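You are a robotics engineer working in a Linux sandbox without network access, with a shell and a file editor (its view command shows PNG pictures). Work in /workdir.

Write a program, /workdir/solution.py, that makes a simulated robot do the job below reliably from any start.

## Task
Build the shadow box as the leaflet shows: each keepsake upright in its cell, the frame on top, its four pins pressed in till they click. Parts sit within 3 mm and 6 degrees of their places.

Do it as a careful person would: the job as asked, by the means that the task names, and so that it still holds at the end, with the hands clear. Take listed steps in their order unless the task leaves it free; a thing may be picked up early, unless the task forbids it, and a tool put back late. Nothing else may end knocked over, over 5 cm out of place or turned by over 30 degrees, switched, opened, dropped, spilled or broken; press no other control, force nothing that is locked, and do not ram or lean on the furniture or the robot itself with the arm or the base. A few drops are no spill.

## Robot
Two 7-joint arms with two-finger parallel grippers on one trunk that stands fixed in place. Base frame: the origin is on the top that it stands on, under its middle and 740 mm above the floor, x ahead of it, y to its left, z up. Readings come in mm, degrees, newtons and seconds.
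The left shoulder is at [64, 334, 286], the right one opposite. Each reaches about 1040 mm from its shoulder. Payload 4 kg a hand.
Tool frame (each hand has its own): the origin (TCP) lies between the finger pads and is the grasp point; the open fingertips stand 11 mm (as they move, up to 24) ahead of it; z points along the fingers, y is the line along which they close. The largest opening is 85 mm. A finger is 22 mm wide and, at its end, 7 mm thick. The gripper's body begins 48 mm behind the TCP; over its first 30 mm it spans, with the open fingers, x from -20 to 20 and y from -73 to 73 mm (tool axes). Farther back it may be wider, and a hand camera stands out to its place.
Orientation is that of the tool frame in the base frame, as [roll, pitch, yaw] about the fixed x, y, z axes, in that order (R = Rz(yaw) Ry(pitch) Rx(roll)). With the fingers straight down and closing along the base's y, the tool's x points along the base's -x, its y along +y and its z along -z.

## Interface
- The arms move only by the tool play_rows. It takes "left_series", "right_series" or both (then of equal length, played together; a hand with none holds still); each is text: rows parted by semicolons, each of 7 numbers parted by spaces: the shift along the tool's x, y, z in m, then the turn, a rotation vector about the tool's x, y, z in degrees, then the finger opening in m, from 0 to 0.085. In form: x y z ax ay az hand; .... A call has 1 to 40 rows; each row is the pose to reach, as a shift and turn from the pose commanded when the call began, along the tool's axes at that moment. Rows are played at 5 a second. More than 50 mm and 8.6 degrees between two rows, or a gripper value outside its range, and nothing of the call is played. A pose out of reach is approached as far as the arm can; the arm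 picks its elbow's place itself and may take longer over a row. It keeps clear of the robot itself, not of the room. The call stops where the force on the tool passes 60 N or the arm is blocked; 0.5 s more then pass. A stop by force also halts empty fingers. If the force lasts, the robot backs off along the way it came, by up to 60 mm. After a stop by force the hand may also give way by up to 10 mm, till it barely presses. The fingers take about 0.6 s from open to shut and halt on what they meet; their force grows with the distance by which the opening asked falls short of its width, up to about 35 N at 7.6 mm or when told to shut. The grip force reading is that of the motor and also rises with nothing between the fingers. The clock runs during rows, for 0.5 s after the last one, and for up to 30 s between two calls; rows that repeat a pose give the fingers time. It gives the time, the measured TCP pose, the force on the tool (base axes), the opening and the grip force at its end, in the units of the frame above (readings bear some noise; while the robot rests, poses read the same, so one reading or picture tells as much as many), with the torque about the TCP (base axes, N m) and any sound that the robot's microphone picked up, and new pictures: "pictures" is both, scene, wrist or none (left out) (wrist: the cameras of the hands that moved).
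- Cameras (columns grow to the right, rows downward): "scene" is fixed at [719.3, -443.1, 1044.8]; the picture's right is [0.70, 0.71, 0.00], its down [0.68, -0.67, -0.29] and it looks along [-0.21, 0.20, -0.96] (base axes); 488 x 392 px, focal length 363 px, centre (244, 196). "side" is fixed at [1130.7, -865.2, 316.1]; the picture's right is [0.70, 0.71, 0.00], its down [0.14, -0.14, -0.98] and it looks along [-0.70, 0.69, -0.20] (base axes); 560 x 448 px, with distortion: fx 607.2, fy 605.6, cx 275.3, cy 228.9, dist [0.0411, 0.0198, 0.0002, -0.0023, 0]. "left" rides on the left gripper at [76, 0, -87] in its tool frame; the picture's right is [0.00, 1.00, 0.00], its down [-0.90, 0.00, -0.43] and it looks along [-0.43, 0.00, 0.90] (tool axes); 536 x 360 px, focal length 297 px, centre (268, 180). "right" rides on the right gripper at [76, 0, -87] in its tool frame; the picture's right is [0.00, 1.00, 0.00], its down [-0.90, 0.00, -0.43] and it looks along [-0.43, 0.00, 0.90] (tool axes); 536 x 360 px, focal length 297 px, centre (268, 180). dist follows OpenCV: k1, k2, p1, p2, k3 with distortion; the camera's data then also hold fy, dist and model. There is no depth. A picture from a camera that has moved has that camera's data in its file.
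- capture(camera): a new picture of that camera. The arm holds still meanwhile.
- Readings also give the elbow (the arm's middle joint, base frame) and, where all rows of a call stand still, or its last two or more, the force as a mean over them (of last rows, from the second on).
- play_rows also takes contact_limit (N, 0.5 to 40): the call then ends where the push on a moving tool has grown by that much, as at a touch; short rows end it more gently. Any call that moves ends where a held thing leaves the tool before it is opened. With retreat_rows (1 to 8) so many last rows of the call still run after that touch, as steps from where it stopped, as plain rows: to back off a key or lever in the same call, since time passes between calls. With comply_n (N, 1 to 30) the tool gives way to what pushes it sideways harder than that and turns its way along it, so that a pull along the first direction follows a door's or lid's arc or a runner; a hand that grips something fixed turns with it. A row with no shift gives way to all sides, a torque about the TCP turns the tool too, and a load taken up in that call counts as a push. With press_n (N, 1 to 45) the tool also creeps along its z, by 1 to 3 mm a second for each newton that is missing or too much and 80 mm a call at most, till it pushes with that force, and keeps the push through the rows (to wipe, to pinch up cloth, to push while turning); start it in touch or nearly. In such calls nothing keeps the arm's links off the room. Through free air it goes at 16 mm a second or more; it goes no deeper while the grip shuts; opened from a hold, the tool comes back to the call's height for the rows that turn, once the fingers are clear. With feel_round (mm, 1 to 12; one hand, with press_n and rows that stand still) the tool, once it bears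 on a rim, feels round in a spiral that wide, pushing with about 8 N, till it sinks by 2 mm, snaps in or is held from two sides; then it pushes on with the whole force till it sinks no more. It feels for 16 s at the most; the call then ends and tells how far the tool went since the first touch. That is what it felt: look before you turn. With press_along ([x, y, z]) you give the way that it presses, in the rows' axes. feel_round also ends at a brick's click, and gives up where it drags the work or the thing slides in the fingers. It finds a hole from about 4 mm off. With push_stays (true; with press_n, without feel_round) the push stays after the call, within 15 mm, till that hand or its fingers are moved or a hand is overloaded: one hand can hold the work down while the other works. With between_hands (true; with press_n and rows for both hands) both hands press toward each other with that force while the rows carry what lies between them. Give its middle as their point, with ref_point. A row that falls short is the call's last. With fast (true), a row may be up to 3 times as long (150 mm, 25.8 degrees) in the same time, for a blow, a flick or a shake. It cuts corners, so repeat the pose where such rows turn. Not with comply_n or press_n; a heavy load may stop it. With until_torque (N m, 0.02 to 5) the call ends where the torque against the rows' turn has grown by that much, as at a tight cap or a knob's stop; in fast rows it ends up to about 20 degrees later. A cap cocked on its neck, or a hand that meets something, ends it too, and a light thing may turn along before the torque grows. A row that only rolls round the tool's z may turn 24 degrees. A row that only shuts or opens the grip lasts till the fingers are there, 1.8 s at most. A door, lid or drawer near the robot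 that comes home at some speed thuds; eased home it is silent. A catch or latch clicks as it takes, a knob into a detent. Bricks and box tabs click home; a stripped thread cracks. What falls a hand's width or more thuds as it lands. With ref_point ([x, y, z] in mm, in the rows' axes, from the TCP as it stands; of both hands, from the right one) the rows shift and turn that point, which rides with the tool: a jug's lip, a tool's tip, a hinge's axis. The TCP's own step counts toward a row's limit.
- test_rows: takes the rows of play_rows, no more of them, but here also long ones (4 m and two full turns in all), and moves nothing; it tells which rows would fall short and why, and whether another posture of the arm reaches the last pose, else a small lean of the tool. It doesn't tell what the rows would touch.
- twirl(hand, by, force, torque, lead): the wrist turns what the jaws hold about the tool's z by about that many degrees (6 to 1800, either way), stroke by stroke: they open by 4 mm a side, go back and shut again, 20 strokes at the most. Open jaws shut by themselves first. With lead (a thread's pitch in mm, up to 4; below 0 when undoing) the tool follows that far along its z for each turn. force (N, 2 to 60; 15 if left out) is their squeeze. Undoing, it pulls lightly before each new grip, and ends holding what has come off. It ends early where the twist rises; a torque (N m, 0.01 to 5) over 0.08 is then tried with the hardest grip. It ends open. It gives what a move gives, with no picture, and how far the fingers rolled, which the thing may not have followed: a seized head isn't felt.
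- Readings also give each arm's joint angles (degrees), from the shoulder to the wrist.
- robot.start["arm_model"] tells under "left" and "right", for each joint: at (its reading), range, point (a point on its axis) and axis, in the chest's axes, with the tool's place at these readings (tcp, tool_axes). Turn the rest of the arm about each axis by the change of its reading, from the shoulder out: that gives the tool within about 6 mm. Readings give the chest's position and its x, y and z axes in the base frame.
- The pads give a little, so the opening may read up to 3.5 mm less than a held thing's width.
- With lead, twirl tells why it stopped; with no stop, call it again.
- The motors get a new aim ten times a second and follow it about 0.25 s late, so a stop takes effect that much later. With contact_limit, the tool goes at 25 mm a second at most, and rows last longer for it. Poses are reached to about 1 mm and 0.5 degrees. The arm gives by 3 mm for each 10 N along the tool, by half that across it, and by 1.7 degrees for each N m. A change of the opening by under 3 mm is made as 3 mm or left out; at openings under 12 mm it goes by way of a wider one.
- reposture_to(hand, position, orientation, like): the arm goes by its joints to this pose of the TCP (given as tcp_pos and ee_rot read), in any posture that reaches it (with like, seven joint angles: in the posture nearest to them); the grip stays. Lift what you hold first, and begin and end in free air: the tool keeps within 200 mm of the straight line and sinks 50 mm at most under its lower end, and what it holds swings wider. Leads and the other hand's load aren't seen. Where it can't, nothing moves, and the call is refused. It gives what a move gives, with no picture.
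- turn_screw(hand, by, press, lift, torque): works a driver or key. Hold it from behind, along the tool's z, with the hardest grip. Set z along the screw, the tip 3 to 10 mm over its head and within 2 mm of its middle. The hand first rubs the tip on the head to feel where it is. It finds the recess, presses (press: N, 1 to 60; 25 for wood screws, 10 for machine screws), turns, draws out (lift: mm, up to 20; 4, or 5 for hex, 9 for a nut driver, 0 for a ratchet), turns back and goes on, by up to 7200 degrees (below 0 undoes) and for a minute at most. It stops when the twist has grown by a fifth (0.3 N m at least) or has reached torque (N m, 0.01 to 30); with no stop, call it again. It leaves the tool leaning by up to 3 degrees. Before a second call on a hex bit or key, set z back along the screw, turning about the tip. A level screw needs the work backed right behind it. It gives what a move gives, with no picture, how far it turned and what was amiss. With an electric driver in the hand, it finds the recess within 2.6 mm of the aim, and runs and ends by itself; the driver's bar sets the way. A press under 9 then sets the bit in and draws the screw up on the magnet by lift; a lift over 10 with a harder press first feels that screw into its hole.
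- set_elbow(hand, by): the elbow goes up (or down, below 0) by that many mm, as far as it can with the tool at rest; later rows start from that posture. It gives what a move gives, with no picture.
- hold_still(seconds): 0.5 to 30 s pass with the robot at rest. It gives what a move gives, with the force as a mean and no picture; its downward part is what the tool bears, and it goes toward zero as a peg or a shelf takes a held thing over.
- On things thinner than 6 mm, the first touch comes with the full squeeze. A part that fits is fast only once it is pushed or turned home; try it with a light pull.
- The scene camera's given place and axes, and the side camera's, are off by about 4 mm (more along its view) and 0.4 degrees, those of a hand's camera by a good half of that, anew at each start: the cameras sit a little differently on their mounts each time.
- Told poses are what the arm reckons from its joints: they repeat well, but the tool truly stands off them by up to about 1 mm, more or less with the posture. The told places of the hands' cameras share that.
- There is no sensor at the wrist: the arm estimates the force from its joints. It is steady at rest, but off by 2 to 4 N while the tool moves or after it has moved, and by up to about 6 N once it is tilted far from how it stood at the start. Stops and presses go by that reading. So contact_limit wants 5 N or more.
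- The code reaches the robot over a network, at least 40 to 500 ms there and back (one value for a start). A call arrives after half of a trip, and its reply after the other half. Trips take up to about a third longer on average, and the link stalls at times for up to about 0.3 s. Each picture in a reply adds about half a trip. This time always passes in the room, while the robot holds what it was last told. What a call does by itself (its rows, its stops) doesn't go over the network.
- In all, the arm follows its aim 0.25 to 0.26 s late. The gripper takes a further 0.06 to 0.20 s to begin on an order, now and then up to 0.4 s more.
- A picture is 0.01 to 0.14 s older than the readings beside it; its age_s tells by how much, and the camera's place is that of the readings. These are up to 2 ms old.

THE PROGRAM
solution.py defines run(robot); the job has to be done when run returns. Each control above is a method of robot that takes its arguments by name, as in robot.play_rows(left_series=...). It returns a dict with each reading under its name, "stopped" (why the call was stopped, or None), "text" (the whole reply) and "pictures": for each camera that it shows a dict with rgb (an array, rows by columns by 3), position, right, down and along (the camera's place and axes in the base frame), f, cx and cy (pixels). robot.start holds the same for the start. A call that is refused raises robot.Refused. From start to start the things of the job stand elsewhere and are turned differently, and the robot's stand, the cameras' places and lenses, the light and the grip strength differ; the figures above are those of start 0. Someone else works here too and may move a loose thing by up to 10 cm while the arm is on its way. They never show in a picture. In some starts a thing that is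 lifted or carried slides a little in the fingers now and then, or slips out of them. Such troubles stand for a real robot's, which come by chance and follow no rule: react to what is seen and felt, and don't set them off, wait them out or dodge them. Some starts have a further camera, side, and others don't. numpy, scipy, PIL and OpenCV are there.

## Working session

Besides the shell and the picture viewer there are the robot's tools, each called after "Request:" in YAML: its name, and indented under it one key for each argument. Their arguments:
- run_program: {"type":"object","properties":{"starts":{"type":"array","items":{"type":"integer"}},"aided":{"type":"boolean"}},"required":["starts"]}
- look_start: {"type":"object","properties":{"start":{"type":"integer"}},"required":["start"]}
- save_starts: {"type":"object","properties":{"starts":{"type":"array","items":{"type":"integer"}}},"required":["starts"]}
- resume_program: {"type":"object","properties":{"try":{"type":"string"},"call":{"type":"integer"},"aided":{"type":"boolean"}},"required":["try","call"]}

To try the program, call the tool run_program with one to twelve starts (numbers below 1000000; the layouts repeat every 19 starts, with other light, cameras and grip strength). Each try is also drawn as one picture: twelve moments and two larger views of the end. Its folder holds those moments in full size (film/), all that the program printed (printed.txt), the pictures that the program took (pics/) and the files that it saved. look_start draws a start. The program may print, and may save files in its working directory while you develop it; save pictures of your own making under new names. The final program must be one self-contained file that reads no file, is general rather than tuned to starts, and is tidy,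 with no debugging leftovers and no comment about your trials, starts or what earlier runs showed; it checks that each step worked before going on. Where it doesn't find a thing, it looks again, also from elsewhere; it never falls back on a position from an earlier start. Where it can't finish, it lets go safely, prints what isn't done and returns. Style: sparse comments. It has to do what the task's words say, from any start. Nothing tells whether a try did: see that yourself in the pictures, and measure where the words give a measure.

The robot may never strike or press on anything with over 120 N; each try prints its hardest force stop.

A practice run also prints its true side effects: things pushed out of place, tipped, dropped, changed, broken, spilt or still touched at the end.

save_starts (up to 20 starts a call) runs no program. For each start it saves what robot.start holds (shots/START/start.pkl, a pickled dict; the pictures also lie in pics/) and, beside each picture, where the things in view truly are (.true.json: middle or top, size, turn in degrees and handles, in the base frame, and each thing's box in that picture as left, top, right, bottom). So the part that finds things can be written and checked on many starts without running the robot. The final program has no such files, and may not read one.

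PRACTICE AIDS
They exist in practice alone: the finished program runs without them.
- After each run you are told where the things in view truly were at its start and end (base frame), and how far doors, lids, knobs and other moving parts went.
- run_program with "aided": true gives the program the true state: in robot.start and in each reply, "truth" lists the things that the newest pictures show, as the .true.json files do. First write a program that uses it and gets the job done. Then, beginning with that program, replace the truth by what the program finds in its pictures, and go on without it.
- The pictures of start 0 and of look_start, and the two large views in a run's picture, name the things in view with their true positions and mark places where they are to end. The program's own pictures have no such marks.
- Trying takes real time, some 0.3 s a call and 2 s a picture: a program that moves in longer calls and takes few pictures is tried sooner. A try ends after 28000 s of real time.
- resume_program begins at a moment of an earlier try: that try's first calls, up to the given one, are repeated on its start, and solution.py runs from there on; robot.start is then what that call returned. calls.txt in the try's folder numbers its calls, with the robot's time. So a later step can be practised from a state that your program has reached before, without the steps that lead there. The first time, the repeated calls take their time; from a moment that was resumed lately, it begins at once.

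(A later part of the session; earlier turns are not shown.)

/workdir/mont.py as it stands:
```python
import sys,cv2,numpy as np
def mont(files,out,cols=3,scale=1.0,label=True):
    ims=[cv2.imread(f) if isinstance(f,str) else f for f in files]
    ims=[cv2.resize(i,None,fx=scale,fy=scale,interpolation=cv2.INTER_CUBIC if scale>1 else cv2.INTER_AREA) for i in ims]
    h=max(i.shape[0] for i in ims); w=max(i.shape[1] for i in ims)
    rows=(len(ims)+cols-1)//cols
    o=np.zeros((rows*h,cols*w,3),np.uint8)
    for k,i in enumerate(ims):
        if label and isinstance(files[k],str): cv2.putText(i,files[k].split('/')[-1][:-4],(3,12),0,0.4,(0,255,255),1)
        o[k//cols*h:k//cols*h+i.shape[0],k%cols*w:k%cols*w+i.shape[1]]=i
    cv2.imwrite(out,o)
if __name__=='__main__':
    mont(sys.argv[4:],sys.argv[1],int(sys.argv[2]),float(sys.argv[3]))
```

```bash
cd /workdir && sed -n 1,420p src/f_job.py
```

```text
# ---------------------------------------------------------------- the job

class Job(Bench):

    def __init__(self, robot):
        super().__init__(robot)
        self.rack = None
        self.pressed, self.laid, self.false = 0, 0, []

    def steps(self):
        return [("finding the case", self.begin),
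                ("setting up the left camera", partial(self.calibrate, self.left)),
                ("setting up the right camera", partial(self.calibrate, self.right)),
                ("finding the kit", self.survey),
                *(("a long divider", partial(self.fit_divider, LONG, shift(0, y))) for y in (GROOVE_Y, -GROOVE_Y)),
                *(("a short divider", partial(self.fit_divider, SHORT, shift(x) @ turn(z=90))) for x in (GROOVE_X, -GROOVE_X)),
                *(("the " + tile.name, partial(self.fit_tile, tile, cell)) for tile, cell in zip(TILES, CELLS)),
                ("the frame", self.fit_frame),
                *(("a pin", self.fit_pin) for _ in HOLES)]

    def begin(self):
        self.left.move(at_height(self.left.aim, 380))
        self.left.reposture(PARKED["left"])
        self.right.reposture(READY["right"])
        self.working = self.right
        self.find_case()

    def survey(self):
        list(self.scan([k for k in range(4) if k not in self.views]))
        self.find_board([self.views[0], self.views[1]])
        racks = search(RACK, [self.views[2], self.views[3]], BENCH, RACK_TOP - 8, 2., range(-90, 90, 3))
        self.rack = np.median([T[:3, 3] for T in racks], 0)
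        log('rack', self.rack)

    # ---- dividers

    def find_divider(self, length):
        for yaw, distance in ((270, 220), (90, 220), (270, 320), (90, 320)):
            view = self.look_at(self.rack, distance, [yaw], -3, 150)
            self.mask(view, self.rack)
            found = standing_dividers(view, around(shift(*self.rack), distance / 2))
            log('dividers', [(n, info(T)) for n, T in found])
            for n, T in found:
                if n == length and not covers(Box(self.case, 99, 87), T[:3, 3]):
                    return T
        raise Setback("it is not to be seen")

    def fit_divider(self, length, slot):
        arm, part = self.right, Divider(length)
        self.use(arm)
        standing = self.find_divider(length)
        grasp = shift(length / 2 - 75, 0, -11) @ pointing(180, 20) @ shift(z=-fingertip(3))
        standing = min((standing @ turn(z=a) for a in (0, 180)), key=lambda T: self.effort(arm, T @ grasp))
        arm.travel(raised(standing @ grasp, 30), self.carry, 18)
        fit = Fit(Divider(length, 18), [arm.look()], standing, [1, 2, .1, .1, .1, 1])
        log('  seen', between(standing, fit.pose), fit.share, fit.count)
        if fit.share < 0.35:
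            raise Setback("it is no longer where it was")
        self.take(fit.pose @ grasp, 3, 15, bulky=True)
        arm.move(raised(arm.aim, 14), stride=6)
        slot = min((slot @ turn(z=a) for a in (0, 180)),
                   key=lambda S: self.effort(arm, self.case @ S @ grasp) + abs(between(standing, self.case @ S)[5]) / 180)
        held = inv(grasp)
        for attempt in range(6):
            held = self.square_up(held, pose(slot[:3, 3] * 3.16, slot[:3, :3]))
            held = self.hover(slot @ shift(-5, 7, 32), held, part)
            if self.lower_divider(self.case @ slot, held, (-1) ** attempt):
                return self.release(16)
            arm.move(at_height(arm.aim, self.carry), stride=4)
        raise Setback("it does not go into its grooves")

    def square_up(self, held, wall):
        """Presses the divider flat on a wall of the case, as it may have slid or turned in the fingers."""
        arm = self.working
        self.hover(wall @ shift(z=26 + 18), held)
        if arm.move(self.case @ wall @ shift(z=26 - 12) @ inv(held), stride=3, contact_limit=12):
            raise Setback("it does not come down on the case")
        st(arm, 'on wall %.1f' % ((arm.at @ held)[2, 3] - RIM - 26))
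        pressed = raised(arm.aim, -4)
        arm.play([pressed @ shift(z=18) @ turn(y=a) @ shift(z=-18) for a in (0, 2.4, 2.4, -2, -2, 1.5, 1.5, -1, -1, .5, 0, 0)])
        st(arm, 'rocked %.1f' % ((arm.at @ held)[2, 3] - RIM - 26))
        arm.play([raised(arm.at, -0.7)] * 2)
        st(arm, 'eased %.1f' % ((arm.at @ held)[2, 3] - RIM - 26))
        held = inv(arm.at) @ levelled(arm.at @ held, RIM + 26)
        arm.move(raised(arm.aim, 7), stride=4)
        return held

    def lower_divider(self, slot, held, side):
        """Rolled, one bottom edge finds both grooves and draws the loose case into line."""
        arm = self.working

        def tool(across, height, roll):
            return slot @ shift(0, side * across, height) @ turn(-side * roll) @ shift(0, -side * 1.5, 26) @ inv(held)

        arm.move(tool(-0.3, 2, 14))
        arm.through([tool(0.3, -1.5, 14), tool(3, -2.2, 14), tool(3, -2.6, 7), tool(2.6, -3.6, 0)], 0.8, 1.5)
        st(arm, 'entered')
        if arm.at[2, 3] - arm.aim[2, 3] > 1.8:
            return False
        arm.through([tool(1.9, -6, 0)], 0.8, 1.5)
        arm.move(tool(1.9, -31.5, 0), stride=2, contact_limit=8)
        st(arm, 'down %.1f' % ((arm.at @ held)[2, 3] - WALL))
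        return (arm.at @ held)[2, 3] < WALL + 1.5

    # ---- tiles

    def best_of(self, fits):
        """The best match of a tile; one that would float in the air counts for less."""
        for fit in fits:
            gap = min(p[2] - self.level(p) for p in apply(fit.pose, Tile.bodies[0]))
            fit.score /= 1 + (max(0, gap - 3) / 4) ** 2
        return max(fits, key=lambda f: f.score)

    def locate(self, tile):
        """From the views at hand, or else in the free cells and then all over the bench."""
        slack = [5, 5, 1, 1, 1, 8]
        fits = [fit for k in (0, 1, 2) if k in self.views for fit in tile.spot(self.views[k], BENCH, [9], 2., slack)]
        if fits and (fit := self.best_of(fits)).score > 0.25:
            log('  located', info(fit.pose), fit.score)
            return fit.pose
        self.use(self.right)
        view = self.look_at_case(230)
        for cell in CELLS[TILES.index(tile):]:
            if tile.likest([view], tile.both_ways(self.case @ cell))[0] > 0.5 and (T := self.inspect(tile, cell)) is not None:
                return T
        for view in chain([view], self.scan()):
            fit = self.best_of(tile.spot(view, BENCH, [9, 36], 2., slack))
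            log('  located', info(fit.pose), fit.score)
            if fit.score > 0.25:
                return fit.pose
        raise Setback("it is not to be seen")

    def plan_tile(self, tile, T, cell):
        """The grasp, by either arm, that takes the tile and sets it in its cell with the least effort."""
        options = []
        for arm, grasp in product((self.right, self.left), tile.grasps):
            goals = [P @ grasp.pose for P in (T, self.case @ entry(cell, 0, 0, 10), self.case @ cell)]
            cost = grasp.cost + 0.5 * (arm is self.left) + 0.3 * (arm is not self.working) + self.effort(arm, goals[0])
            if cost < np.inf:
                cost += self.clash(goals[0], grasp.width + 8) + fouling(cell, cell @ grasp.pose, grasp.width + 4) / 10
                options.append((cost + max(self.effort(arm, goal) for goal in goals[1:]), arm, grasp, goals))
        return self.choose(options)[0]

    def see_tile(self, tile, T):
        """The tile's pose in a fresh view from close by, where it was last seen at T."""
        view, slack = self.working.look(), [3, 3, 4, 8, 8, 6]
        self.mask(view, T[:3, 3])
        fit = self.best_of([tile.match([view], T, slack)])
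        if fit.score < 0.6:
            fit = self.best_of([tile.match([view], T, slack)] + tile.spot(view, around(T, 70), [T[2, 3] - 5, T[2, 3] + 3], 1., slack))
        log('  seen', info(fit.pose), fit.score, fit.likeness, fit.share)
        if fit.score > 0.25:
            return tile.nearest(fit.pose, T)
        if self.level(T[:3, 3]) == RIM and tile.likest([view], [T])[0] > 0.6:
            return T
        raise Setback("it is no longer where it was")

    def take_tile(self, tile, T, cell):
        for _ in range(5):
            grasp = self.plan_tile(tile, T, cell)
            arm, over = self.working, raised(T @ grasp.pose, 35)
            arm.travel(over, self.carry if apart(over, arm.aim) > 30 else 0, 70)
            before, T = T, self.see_tile(tile, T)
            change = between(before, T)
            if norm(change[:3]) < 5 and norm(change[3:]) < 5:
                play = next((play for play in (12, 8) if self.clash(T @ grasp.pose, grasp.width + play) == 0), 5)
                self.take(T @ grasp.pose, grasp.width, play, tile.squeeze)
                return grasp
        raise Setback("its place cannot be made out")

    def set_tile(self, tile, cell, grasp):
        """One corner dips into the cell and slides into the cell's corner; the tile is levelled there and lowered."""
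        def tool(place, opening=grasp.width):
            T = place @ inv(held)
            return self.case @ raised(T, fouling(cell, T, opening))

        arm, held = self.working, inv(grasp.pose)
        for _ in range(5):
            held = self.hover(entry(cell, -3.5, 13, 10), held, tile)
            arm.move(tool(entry(cell, -3.5, 3, 10)), stride=3)
            arm.through([tool(entry(cell, *stop)) for stop in ((-3.5, -6.5, 10), (3.5, -6.5, 10), (2, -6.5, 10), (2, -7, 0))], 1.5, 2)
            st(arm, 'entered')
            if arm.at[2, 3] - arm.aim[2, 3] < 2:
                low = at_height(entry(cell, 2, 0, 0), cell[2, 3] + 0.5) @ inv(held)
                drop = fouling(cell, raised(cell, 0.5) @ inv(held), grasp.width + 4)
                goal = self.case @ raised(low, min(drop, 16))
                arm.move(goal, stride=3, contact_limit=6)
                st(arm, 'down %.0f, short by %.1f' % (drop, arm.at[2, 3] - goal[2, 3]))
                if (arm.at @ held)[2, 3] < max(WALL - 12, (goal @ held)[2, 3] + 3):
                    return self.release(grasp.width + 4)
            arm.move(raised(arm.aim, 22), stride=3)
        raise Setback("it does not go into its cell")

    def inspect(self, tile, cell):
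        """The pose in which the tile has come to rest in this cell, or None."""
        view = self.look_at((self.case @ cell)[:3, 3], 170)
        if not self.see_case(view):
            self.regain_case(view)
            view = self.look_at((self.case @ cell)[:3, 3], 170)
        likeness, T = tile.in_cell(view, self.case @ cell)
        log('  rests', between(self.case @ cell, T), likeness)
        return T if likeness > 0.5 else None

    def fit_tile(self, tile, cell):
        def seated(T):
            return norm(between(self.case @ cell, tile.nearest(T, self.case @ cell))) < 6

        T = self.locate(tile)
        for _ in range(3):
            if not seated(T):
                self.set_tile(tile, cell, self.take_tile(tile, T, cell))
            T = self.inspect(tile, cell)
            if T is None:
                break
            if seated(T):
                return
        raise Setback("it does not lie flat in its cell")

    # ---- frame

    def find_frame(self):
        for view in self.scan((3, 2, 0, 4)):
            fit = FRAME.spot(view, BENCH, (27, 49, 15))
            log('frame', info(fit.pose), fit.score)
            if fit.score > 0.4:
                self.use(self.right)
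                view = self.look_at(fit.pose[:3, 3], 265, lean=15, row=140)
                fit = FRAME.match(view, fit.pose, [4, 4, 3, 2, 2, 3])
                log('frame', info(fit.pose), fit.score)
                if fit.score > 0.4:
                    return view, fit.pose
        raise Setback("it is not to be seen")

    def take_frame(self):
        """Takes the frame by one rail; tells the grasp and the frame's seat in the case's axes."""
        view, T = self.find_frame()
        arm, options = self.right, []
        for grasp, a in product(FRAME.grasps, (0, 180)):
            goals = [T @ grasp.pose, self.case @ flat(0, 0, 12, a) @ grasp.pose]
            cost = grasp.cost + sum(self.effort(arm, goal) for goal in goals) + self.clash(goals[0], 27)
            options.append((cost + norm(between(*goals)[3:]) / 90, arm, grasp, goals))
        grasp, goals = self.choose(options)
        arm.travel(raised(goals[0], 25), self.carry, 85)
        close = arm.look()
        if Fit(FRAME, [close], T, [1, 1, .5, .2, .2, .5]).share < 0.5:
            raise Setback("it is no longer where it was")
        self.take(Fit(FRAME, [close, view], T, [2, 2, 1, .5, .5, 2]).pose @ grasp.pose, grasp.width, 11, bulky=True)
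        return grasp, inv(self.case) @ goals[1] @ inv(grasp.pose)

    def fit_frame(self):
        """Tilted a little, one corner of the lip finds its corner of the case first."""
        grasp, seat = self.take_frame()
        arm = self.working
        rail, ahead = np.round(grasp.pose[:2, 3] / 90), np.round(grasp.pose[:2, 0])
        held = self.hover(seat @ shift(*(35 * ahead - 24 * rail), 20), inv(grasp.pose), FRAME)
        x, y = rail + ahead
        corner = shift(86 * x, 74 * y, -15)
        stops = [self.case @ seat @ shift(x * toward, y * toward, height) @ corner @ turn(-y * tilt, x * tilt) @ inv(held @ corner)
                 for toward, height, tilt in ((-2.5, 14, 1.5), (-2.5, 6, 1.5), (-2.5, 1.2, 1.5), (1.5, 1.2, 1.5), (0.5, 0.5, 0), (0, -0.5, 0))]
        arm.through(stops[:2], 6, 2)
        arm.through(stops[2:], 0.8, 0.4)
        st(arm, 'down')
        self.release(grasp.width + 11)
        view = self.look_at(self.case[:3, 3], 250, lean=15, row=140)
        fit = FRAME.match(view, self.case @ shift(z=12), [3, 3, 2, 1.5, 1.5, 2])
        heights = apply(fit.pose, lifted(HOLES, 0))[:, 2]
        log('  frame on', between(self.case, fit.pose), fit.score, heights)
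        if fit.score < 0.4 or heights.max() > RIM + 13.5 or apart(fit.pose, self.case) > 8:
            raise Setback("it does not sit in the case")
        self.top, self.height, self.case = FRAME, heights.mean(), levelled(fit.pose, RIM)
        self.carry = 120.

    # ---- pins

    def pin_views(self):
        """The glass comes last, as brass keepsakes show through it."""
        for view in self.scan((0, 1, 4, 5, 2, 3)):
            view.hide(apply(self.case, prism(rectangle(200, 176), -RIM, 25)))
            yield view
        self.use(self.right)
        yield self.look_at_case(200)

    def find_pin(self):
        """A loose pin as seen from close by, and that view."""
        views = self.pin_views()
        while True:
            while not self.loose:
                view = next(views, None)
                if view is None:
                    self.false = []
                    raise Setback("no loose pin is to be seen")
                self.loose = [fit for fit in pins_in(view, BENCH, self.level) if all(apart(fit.pose, T) > 12 for T in self.false)]
                log('pins', [(f.part.standing, *f.pose[:3, 3].round().tolist(), round(heading_of(f.pose)), round(float(f.score), 2)) for f in self.loose])
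            fit = self.loose.pop(0)
            self.false.append(fit.pose)
            self.plan_pin(fit)
            close, view = self.look_at_pin(fit)
            if close:
                self.false.pop()
                return close, view

    def look_at_pin(self, fit):
        view = self.look_at(apply(fit.pose, (0, 0, 2)), 125)
        found = pins_in(view, around(fit.pose, 30), self.level)
        log('  close', [(f.part.standing, *f.pose[:3, 3].round(1).tolist(), round(heading_of(f.pose)), round(float(f.score), 2)) for f in found])
        return min((f for f in found if f.score > 0.55), key=lambda f: apart(f.pose, fit.pose), default=None), view

    def plan_pin(self, fit):
        """A grasp that brings the pin to a free hole, or one that lays it out for such a grasp."""
        T, standing = fit.pose, fit.part.standing
        others = [Box(levelled(other.pose, other.pose[2, 3] + 12), 10, 10) for other in self.loose if apart(other.pose, T) > 8]
        holes = [(0, self.case @ flat(*HOLES[k], 22, a)) for k in range(4) if k not in self.pinned for a in range(0, 360, 20)]
        options = []
        for inserting in (True,) if standing else (True, False):
            takes, ends = [], holes if inserting else self.layouts()
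            for arm, grasp in product((self.right, self.left), pin_grasps(standing, inserting)):
                if arm is self.right or standing or not inserting:
                    cost = grasp.cost + (arm is self.left) + 3 * self.clash(T @ grasp.pose, grasp.width + 4, others)
                    takes.append((cost + self.effort(arm, T @ grasp.pose), arm, grasp))
            for cost, arm, grasp in sorted(takes, key=lambda take: take[0])[:6]:
                if cost < np.inf:
                    costs = [cost + extra + self.effort(arm, P @ grasp.pose) + self.outward(P @ grasp.pose) * inserting for extra, P in ends]
                    options += [(costs[k], arm, grasp, [T @ grasp.pose, ends[k][1] @ grasp.pose]) for k in np.argsort(costs)[:2]]
        return self.choose(options)

    def outward(self, T):
        """From 0, where the hand's camera faces the case's middle, to 1."""
        facing = apply(T, (0, 0, 20)) - apply(T, (76, 0, -87))
        return (1 - unit(facing[:2]) @ unit((self.case - T)[:2, 3])) / 2

    def layouts(self):
        """Costs and poses of a pin laid on the board for the right hand."""
        spots = [apply(self.board, (x, y, 6.5)) for x, y in product((20, 60), (-40, 0, 40))]
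        spot = max(spots, key=lambda p: min([60] + [norm(p - fit.pose[:3, 3]) for fit in self.loose]) + p[0] / 10)
        grasp = pin_grasps(False, True)[0].pose
        return [(4 + 6 * self.laid + self.effort(self.right, P @ grasp), P) for P in (lying(spot, a) for a in range(0, 360, 30))]

    def take_pin(self, fit, view):
        """Tells the pin's pose in the hand and where it is to go."""
        grasp, goals = self.plan_pin(fit)
        arm, pin = self.working, fit.part
        arm.travel(raised(goals[0], 30), self.carry, 60)
        close = arm.look()
        slack = [2, 2, .5, .1, .1, .1] if pin.standing else [.5, 2, 2, 5, 3, .1]
        T = Fit(pin, [view, close] if view.arm is arm else [close], fit.pose, slack, (6, 3, 2, 2)).pose
        log('  two views', between(fit.pose, T), pin.overlap(close, brass_in(close), T))
        if pin.overlap(close, brass_in(close), T) < 0.45:
            raise Setback("it is no longer where it was")
        resting = at_height(T, BAR_TOP) if pin.standing else lying(apply(T, (0, 0, 5.5)), heading_of(T))
        return inv(self.take(resting @ grasp.pose, grasp.width, 5)) @ T, goals[1] @ inv(grasp.pose)

    def see_hole(self, k, view):
        hole = at_height(self.case, self.height) @ shift(*HOLES[k])
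        fit = Fit(HOLE, [view], hole, [2, 2, .01, .01, .01, .01], (6, 3, 2))
        log('  hole', between(hole, fit.pose)[:2], fit.share, fit.count)
        if fit.share < 0.7 or fit.count < 8 or apart(fit.pose, hole) > 3:
            return False
        self.case = shift(*(fit.pose - hole)[:2, 3]) @ self.case
        return True

    def insert_pin(self, held, end):
        arm, end = self.working, inv(self.case) @ end
        k = norm(HOLES - end[:2, 3], axis=1).argmin()
        square = turn(z=-np.degrees(np.arctan2(held[1, 0], held[1, 1])))
        held, touching = held @ square, flat(*HOLES[k], self.height - RIM + 19, yaw_of(end)) @ square
        for _ in range(3):
            held = self.hover(raised(touching, 17), held, LYING, partial(self.see_hole, k))
            if self.feel_for_hole(self.case @ touching @ inv(held), held):
                self.pinned.append(k)
                return self.release(22)
        raise Setback("it does not go into its hole")

    def feel_for_hole(self, goal, held):
        """One camera leaves the tip's distance in doubt; where the tip misses, the height of the touch settles it."""
        def sinks(T):
            arm.move(raised(T, 5), stride=4)
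            arm.move(raised(T, -6), stride=1.2, contact_limit=7)
            st(arm, 'peck %.1f' % (T[2, 3] - arm.at[2, 3]))
            return arm.at[2, 3] < T[2, 3] - 4.5

        arm = self.working
        sight = apply(goal @ held, (0, 0, -19)) - apply(goal, arm.mount[:3, 3])
        x, y = unit(sight[:2])
        for along, across in ((0, 0), (0, 0), (2.2, 0), (-2.2, 0), (0, 2.2), (0, -2.2), (4.4, 0), (-4.4, 0)):
            T = shift(x * along - y * across, y * along + x * across) @ goal
            if sinks(T):
                arm.move(raised(T, -13), stride=1.5, contact_limit=12)
                st(arm, 'in %.1f' % (T[2, 3] - arm.at[2, 3]))
                return True
            if along == across == 0:
                goal = shift(*sight * (arm.at[2, 3] + 0.7 - goal[2, 3]) / sight[2]) @ goal
            arm.move(raised(arm.aim, 5), stride=3)
        return False

    def press_pin(self, k):
        """Shut fingers press the head down, harder step by step, till it clicks."""
        arm = self.working
        ways = [shift(*HOLES[k], self.height - RIM + 12) @ pointing(yaw) @ shift(z=-fingertip(0)) for yaw in range(0, 360, 20)]
        home = min(ways, key=lambda T: self.effort(arm, self.case @ T) + 2 * self.outward(self.case @ T)
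                   + norm(between(arm.aim, self.case @ T)[3:]) / 200)
        arm.move(at_height(arm.aim, max(arm.aim[2, 3], 120)), 0)
        self.hover(raised(home, 36))
        home = self.case @ home
        arm.move(raised(home, 16), stride=6)
        for depth in range(8, 24, 3):
            arm.play(arm.line(raised(home, -depth), stride=2) + [raised(home, -depth)] * 2)
            left, clicked = arm.at[2, 3] - home[2, 3], "snap" in arm.reply["text"]
            st(arm, 'pressed %.1f' % left)
            if clicked or left < 0.5 or arm.force[2] > 48 or arm.reply["stopped"]:
                break
        arm.move(raised(home, 30), stride=4)
        if left < -4 and not clicked:
            self.pinned.remove(k)
            raise Setback("it is not in its hole")
        if left >= 0.5 and not clicked:
            raise Setback("it does not click")

    def fit_pin(self):
```

```bash
cd /workdir && sed -n 420,480p src/f_job.py; grep -n "class Divider" -A 34 src/d_parts.py; cat dev.py; cat build.py; cat ed.py
```

```text
    def fit_pin(self):
        for _ in range(4):
            if len(self.pinned) > self.pressed:
                self.press_pin(self.pinned[-1])
                self.pressed, self.laid = self.pressed + 1, 0
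                return
            fit, view = self.find_pin()
            held, end = self.take_pin(fit, view)
            if tilt_of(end) < 45:
                self.insert_pin(held, end)
            else:
                self.lay_pin(held, end)
                fit.pose = end
                self.loose.insert(0, fit)
        raise Setback("it cannot be brought to a hole")

    def lay_pin(self, held, end):
        arm = self.working
        arm.travel(raised(end @ inv(held), 12), self.carry)
        arm.move(end @ inv(held), stride=2, contact_limit=6)
        st(arm, 'laid')
        self.laid += 1
        self.release(arm.width + 8)


def succeeds(robot, name, task):
    try:
        task()
        return True
    except (Setback, robot.Refused) as setback:
        print(f"{name}: {setback}")
        log('SETBACK', name, setback)
        return False


def work(job, steps):
    robot, failures = job.robot, 0
    while steps and failures < 5:
        log('STEP', steps[0][0], job.working.reply['time'])
        if succeeds(robot, *steps[0]):
            steps, failures, job.failed, job.planned = steps[1:], 0, [], []
            checkpoint(job, len(steps))
        else:
            failures += 1
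            succeeds(robot, "clearing the hand", job.recover)
    succeeds(robot, "raising the hand", job.rest)
    print("Not done: " + ", ".join(name for name, _ in steps) if steps else "The shadow box is built.")


def run(robot):
    job = Job(robot)
    work(job, job.steps())
76:class Divider(Part):
77-    """Origin in the middle of the top edge; shows is how much of its height can be seen."""
78-    give = [3, .7, .1, .1, .05, .4]
79-
80-    def __init__(self, length, shows=26.):
81-        self.bodies = [np.vstack([prism(rectangle(length, 3), -shows, -2.5), lifted(rectangle(length - 5, 3), 0)])]
82-
83-    def outline(self, eye, reach):
84-        return silhouette(self.bodies[0], eye, 4)
85-
86-    def tone(self, rgb):
87-        return -np.minimum(rgb[..., 1], 120)
88-
89-    def in_hand(self, view, held):
90-        fits = [Fit(self, [view], view.tool @ held @ shift(x), self.give) for x in (0, -6, 6, -12, 12)]
91-        return max(fits, key=lambda f: f.count * f.share)
92-
93-
94-class Rack(Part):
95-    """The four dividers as they come, side by side."""
96-    tone = Divider.tone
97-
98-    def outline(self, eye, reach):
99-        return np.vstack([edges_of(rectangle(150, 7, 0, y), 0, 4) for y in (-49.5, -16.5, 16.5, 49.5)])
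100-
101-
102-def standing_dividers(view, box):
103-    """Length and pose of each divider whose face shows in a slanted view."""
104-    strip, found, lines = Divider(140, 18), [], []
105-    for guess in search(strip, [view], box, RACK_TOP, 1.5, range(-90, 90, 2), 40):
106-        if any(abs(between(T, guess)[1]) < 7 and apart(T, guess) < 100 for T in lines):
107-            continue
108-        lines.append(guess)
109-        fit = max((Fit(strip, [view], guess @ shift(y=y), [1, 10, .1, .1, .1, 3]) for y in (-6, 0, 6)),
110-                  key=lambda f: f.count)


# ---- dev
import pickle, sys
np.set_printoptions(precision=2, suppress=True, linewidth=200, legacy='1.25')
def info(T): return np.round([*T[:3, 3], yaw_of(T), tilt_of(T)], 1)
def log(*a): open('log.txt', 'a').write(' '.join(f'{x:.2f}' if isinstance(x, (float, np.floating)) else str(x) for x in a) + '\n')
_look = Arm.look
NV = [0]
def _kept(self):
    view = _look(self)
    f = sys._getframe(1)
    name = f.f_code.co_name
    if name in ('look_at', 'hover', 'scan'): name = f.f_back.f_code.co_name + '/' + name
    name = f'{NV[0]} {name}'
    log(f'    #{name}', self.side[0], 'call', getattr(self.robot, 'n', 0)); NV[0] += 1
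    pickle.dump(dict(name=name, rgb=view.rgb.astype(np.uint8), told=view.told, f=view.f, side=self.side,
        mount=self.mount, corr=self.correction, width=self.width, gain=self.gain), open('views.pkl', 'ab'))
    return view
Arm.look = _kept
_read = Arm.read
def _traced(self, reply):
    _read(self, reply)
    extra = [l for l in reply['text'].split('\n') if l.split(':')[0].replace('left_', '').replace('right_', '') not in
             ('time', 'tcp_pos', 'ee_rot', 'force', 'moment', 'grip_width', 'grip_force', 'joint angles', 'elbow', 'chest position', 'chest axes', 'stops so far', 'mean force') and 'joints allow' not in l]
    open('trace.txt', 'a').write(f"{getattr(self.robot, 'n', 0)} {reply['time']} {self.side} at {self.at[:3,3]} rot {reply[self.side+'_ee_rot']} q {self.q} F {self.force} w {self.width} {extra}\n")
Arm.read = _traced
def st(a, n=''):
    r = a.reply
    log('  ', n, 'at', a.at[:3, 3], 'err', between(a.aim, a.at).round(1), 'F', a.force, 'w', a.width, (r['stopped'] or '')[:70], [l[:90] for l in r['text'].split('\n') if 'reach' in l or 'sound' in l or 'hear' in l] or '')
class Counting:
    """dev: counts calls so that checkpoints can be resumed"""
    def __init__(self, robot, n=0): self.r, self.n = robot, n
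    def __getattr__(self, k):
        v = getattr(self.r, k)
        if k in ('start', 'Refused'): return v
        def f(**kw):
            self.n += 1
            return v(**kw)
        return f
def checkpoint(job, name):
    d = dict(job.__dict__); d['left'], d['right'] = dict(job.left.__dict__), dict(job.right.__dict__); d['working'] = job.working.side
    d['views'], d['loose'] = {}, []
    d.pop('top'); d.pop('robot')
    for s in ('left', 'right'): d[s].pop('reply'); d[s].pop('chain'); d[s].pop('robot')
    pickle.dump((job.robot.n, d), open(f'cp_{name}.pkl', 'wb')); log('    cp', name, 'call', job.robot.n)
def restore(robot, run, name):
    import glob
    n, d = pickle.load(open(glob.glob(f'/workdir/runs/{run}*/cp_{name}.pkl')[0], 'rb'))
    job = Job.__new__(Job); job.__dict__.update(d); job.robot = Counting(robot, n)
    for s in ('left', 'right'):
        a = Arm.__new__(Arm); a.__dict__.update(d[s]); a.robot = job.robot; a.chain = Chain(robot.start, s); a.reply = robot.start; setattr(job, s, a)
    job.working = getattr(job, d['working']); job.views = {}
    job.top = FRAME if job.height > RIM else CASE
    return job
def resume(robot, run, left, count=99):
    job = restore(robot, run, left)
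    work(job, job.steps()[-left:][:count])
_run = run
def run(robot): _run(Counting(robot))
import sys,glob,re
src=''.join(open(p).read() for p in sorted(glob.glob('/workdir/src/*.py')))
if len(sys.argv)==1:
    src=''.join(l for l in src.splitlines(True) if not re.match(r'\s*(log|st|checkpoint)\(',l))
open('/workdir/solution.py','w').write(src+''.join(open(p).read() for p in sys.argv[1:]))
import runpy; runpy.run_path('/workdir/solution.py')
def sub(path, old, new, n=1):
    path='/workdir/src/'+{'a':'a_geometry.py','b':'b_arm.py','c':'c_vision.py','d':'d_parts.py','e':'e_bench.py','f':'f_job.py'}[path]
    s=open(path).read()
    assert s.count(old)>=1, (path, old)
    assert n==0 or s.count(old)==1, ('many', old)
    open(path,'w').write(s.replace(old,new))
```

```bash
cd /workdir && cat t13.py; cat rs.py; cat pl.sh; cat t8.py; cat lib.py; ls; ls runs | tail -20
```

```text
from lib import *
import sys
def stub(i):
    start=pickle.load(open(f'shots/{i}/start.pkl','rb'))
    job=Job(types.SimpleNamespace(start=start)); t=truth(i)
    c=t['keepsake case']; job.case=flat(c['centre'][0],c['centre'][1],RIM,c['yaw'])
    job.board=shift(248,-173,8)
    return job,t
if __name__=='__main__':
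  print(truth(0)['boat tile'])
  for i in range(19):
    job,t=stub(i); out=[]
    for tile,cell in zip(TILES,CELLS):
        d=t.get(tile.name+' tile')
        if not d: continue
        T=flat(d['centre'][0],d['centre'][1],10.5 if d['centre'][2]>12 else 2.5,d['yaw'])
        best=take=np.inf
        for arm,g in product((job.right,job.left),tile.grasps):
            e=job.effort(arm,T@g.pose)+g.cost
            take=min(take,e)
            if e<best: best=min(best,e+max(job.effort(arm,job.case@P@g.pose) for P in (entry(cell,0,0,10),cell)))
        if best>3: out.append(f'{tile.name}{d["centre"][:2]} take {take:.1f} all {best:.1f}')
    print(i,out)
import sys,glob,re
for d in sorted(glob.glob('/workdir/runs/'+sys.argv[1]+'*')):
    L=open(d+'/log.txt').read().split('\n')
    cps=[l for l in L if l.startswith('    cp')]
    print('==',d.split('/')[-1],cps[-1].strip() if cps else '',[l for l in L if l.startswith('STEP')][-1].split()[-1])
    last=None;n=0
    for i,l in enumerate(L):
        if l.startswith('SETBACK'):
            if l!=last: print('  ',i,l[8:130])
            last=l
# pl.sh run from to : compact log
sed -n "$2,$3p" runs/$1/log.txt | grep -v "case moved\|^board\|test_rows\|recover at\|pins \[\]" | sed -E 's/ err \[[^]]*\]//; s/stopped in row.*/STOP/; s/ +/ /g; s/\/(look_at|hover|scan)//; s/ call / c/' | cut -c1-170 | awk '/^ #/{printf "%s",$0; next} {print}'
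from lib import *
import sys
ims=[]
for a in sys.argv[2:]:
    r,ks=a.split(':'); vs=load(r)
    ims+=[show(vs[int(k)],s=1) for k in ks.split(',')]
mont(ims,'v/a.png',int(sys.argv[1]))
import glob,pickle,types
for _p in sorted(glob.glob('/workdir/src/*.py'))+['/workdir/dev.py']: exec(compile(open(_p).read(),_p,'exec'))
from mont import mont
def load(run):
    out=[];arms={}
    f=open(sorted(glob.glob(f'/workdir/runs/{run.rstrip("/")}*'),key=len)[0]+'/views.pkl','rb')
    while True:
        try: d=pickle.load(f)
        except EOFError: break
        if d["side"]: out.append(mkview(d))
    return out
def mkview(d):
    T=d['told']; h,w=d['rgb'].shape[:2]
    a=d['side'] and types.SimpleNamespace(side=d['side'],mount=d['mount'],correction=d['corr'],width=d['width'],gain=d.get('gain',np.ones(3,np.float32)),load=[])
    v=View(dict(rgb=d['rgb'],f=d['f'],cx=w/2,cy=h/2,position=T[:3,3],right=T[:3,0],down=T[:3,1],along=T[:3,2]),a); v.name=d['name']; v.d=d
    return v
def show(v,fits=(),s=2,mask=False,crop=None):
    im=cv2.resize(v.rgb.clip(0,255).astype(np.uint8)[...,::-1].copy(),None,fx=s,fy=s,interpolation=cv2.INTER_CUBIC).copy()
    if mask:
        m=cv2.resize(v.free,None,fx=s,fy=s,interpolation=0); cv2.drawContours(im,cv2.findContours(m,cv2.RETR_LIST,1)[0],-1,(255,0,255),1)
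    for f in fits:
        for m in f.marks:
            if m.view is v and len(m.points):
                e=m.errors(f.pose)[0]
                for p,ee,ss in zip(v.project(apply(f.pose,m.points)),e,m.strength):
                    cv2.circle(im,tuple(int(x) for x in (p+.5)*s),1,(0,255,0) if abs(ee)<.8 and ss>.5 else (0,0,255),-1)
    if crop is not None: im=im[int(crop[1]*s):int(crop[3]*s),int(crop[0]*s):int(crop[2]*s)].copy()
    cv2.putText(im,str(getattr(v,'name','')),(3,12),0,0.4,(0,255,255),1)
    return im
import json
def truth(i):
    seen={}
    for f in glob.glob(f'/workdir/shots/{i%19}/pics/*.true.json'):
        for t in json.load(open(f))['things']: seen[t['name']]=t
    return seen
__pycache__
base.py
build.py
dev.py
e1.py
e2.py
e3.py
e4.py
e5.py
ed.py
exp.py
inhand.py
kin.py
lf.py
lg.py
lib.py
mont.py
ortho.py
pics
pl.sh
rs.py
runs
shots
solution.py
src
src_ctx3
src_ctx4
src_ctx5
src_ctx6
start0
t1.py
t10.py
t11.py
t12.py
t13.py
t14.py
t15.py
t2.py
t3.py
t4.py
t5.py
t6.py
t7.py
t8.py
t9.py
tiles.pkl
trace.txt
tt.py
v
039_start6
040_start6
041_start5
042_start0
042_start16
042_start24
042_start25
042_start8
043_start12
043_start13
043_start14
043_start15
043_start18
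043_start19
043_start3
043_start4
043_start5
043_start6
043_start8
043_start9
```

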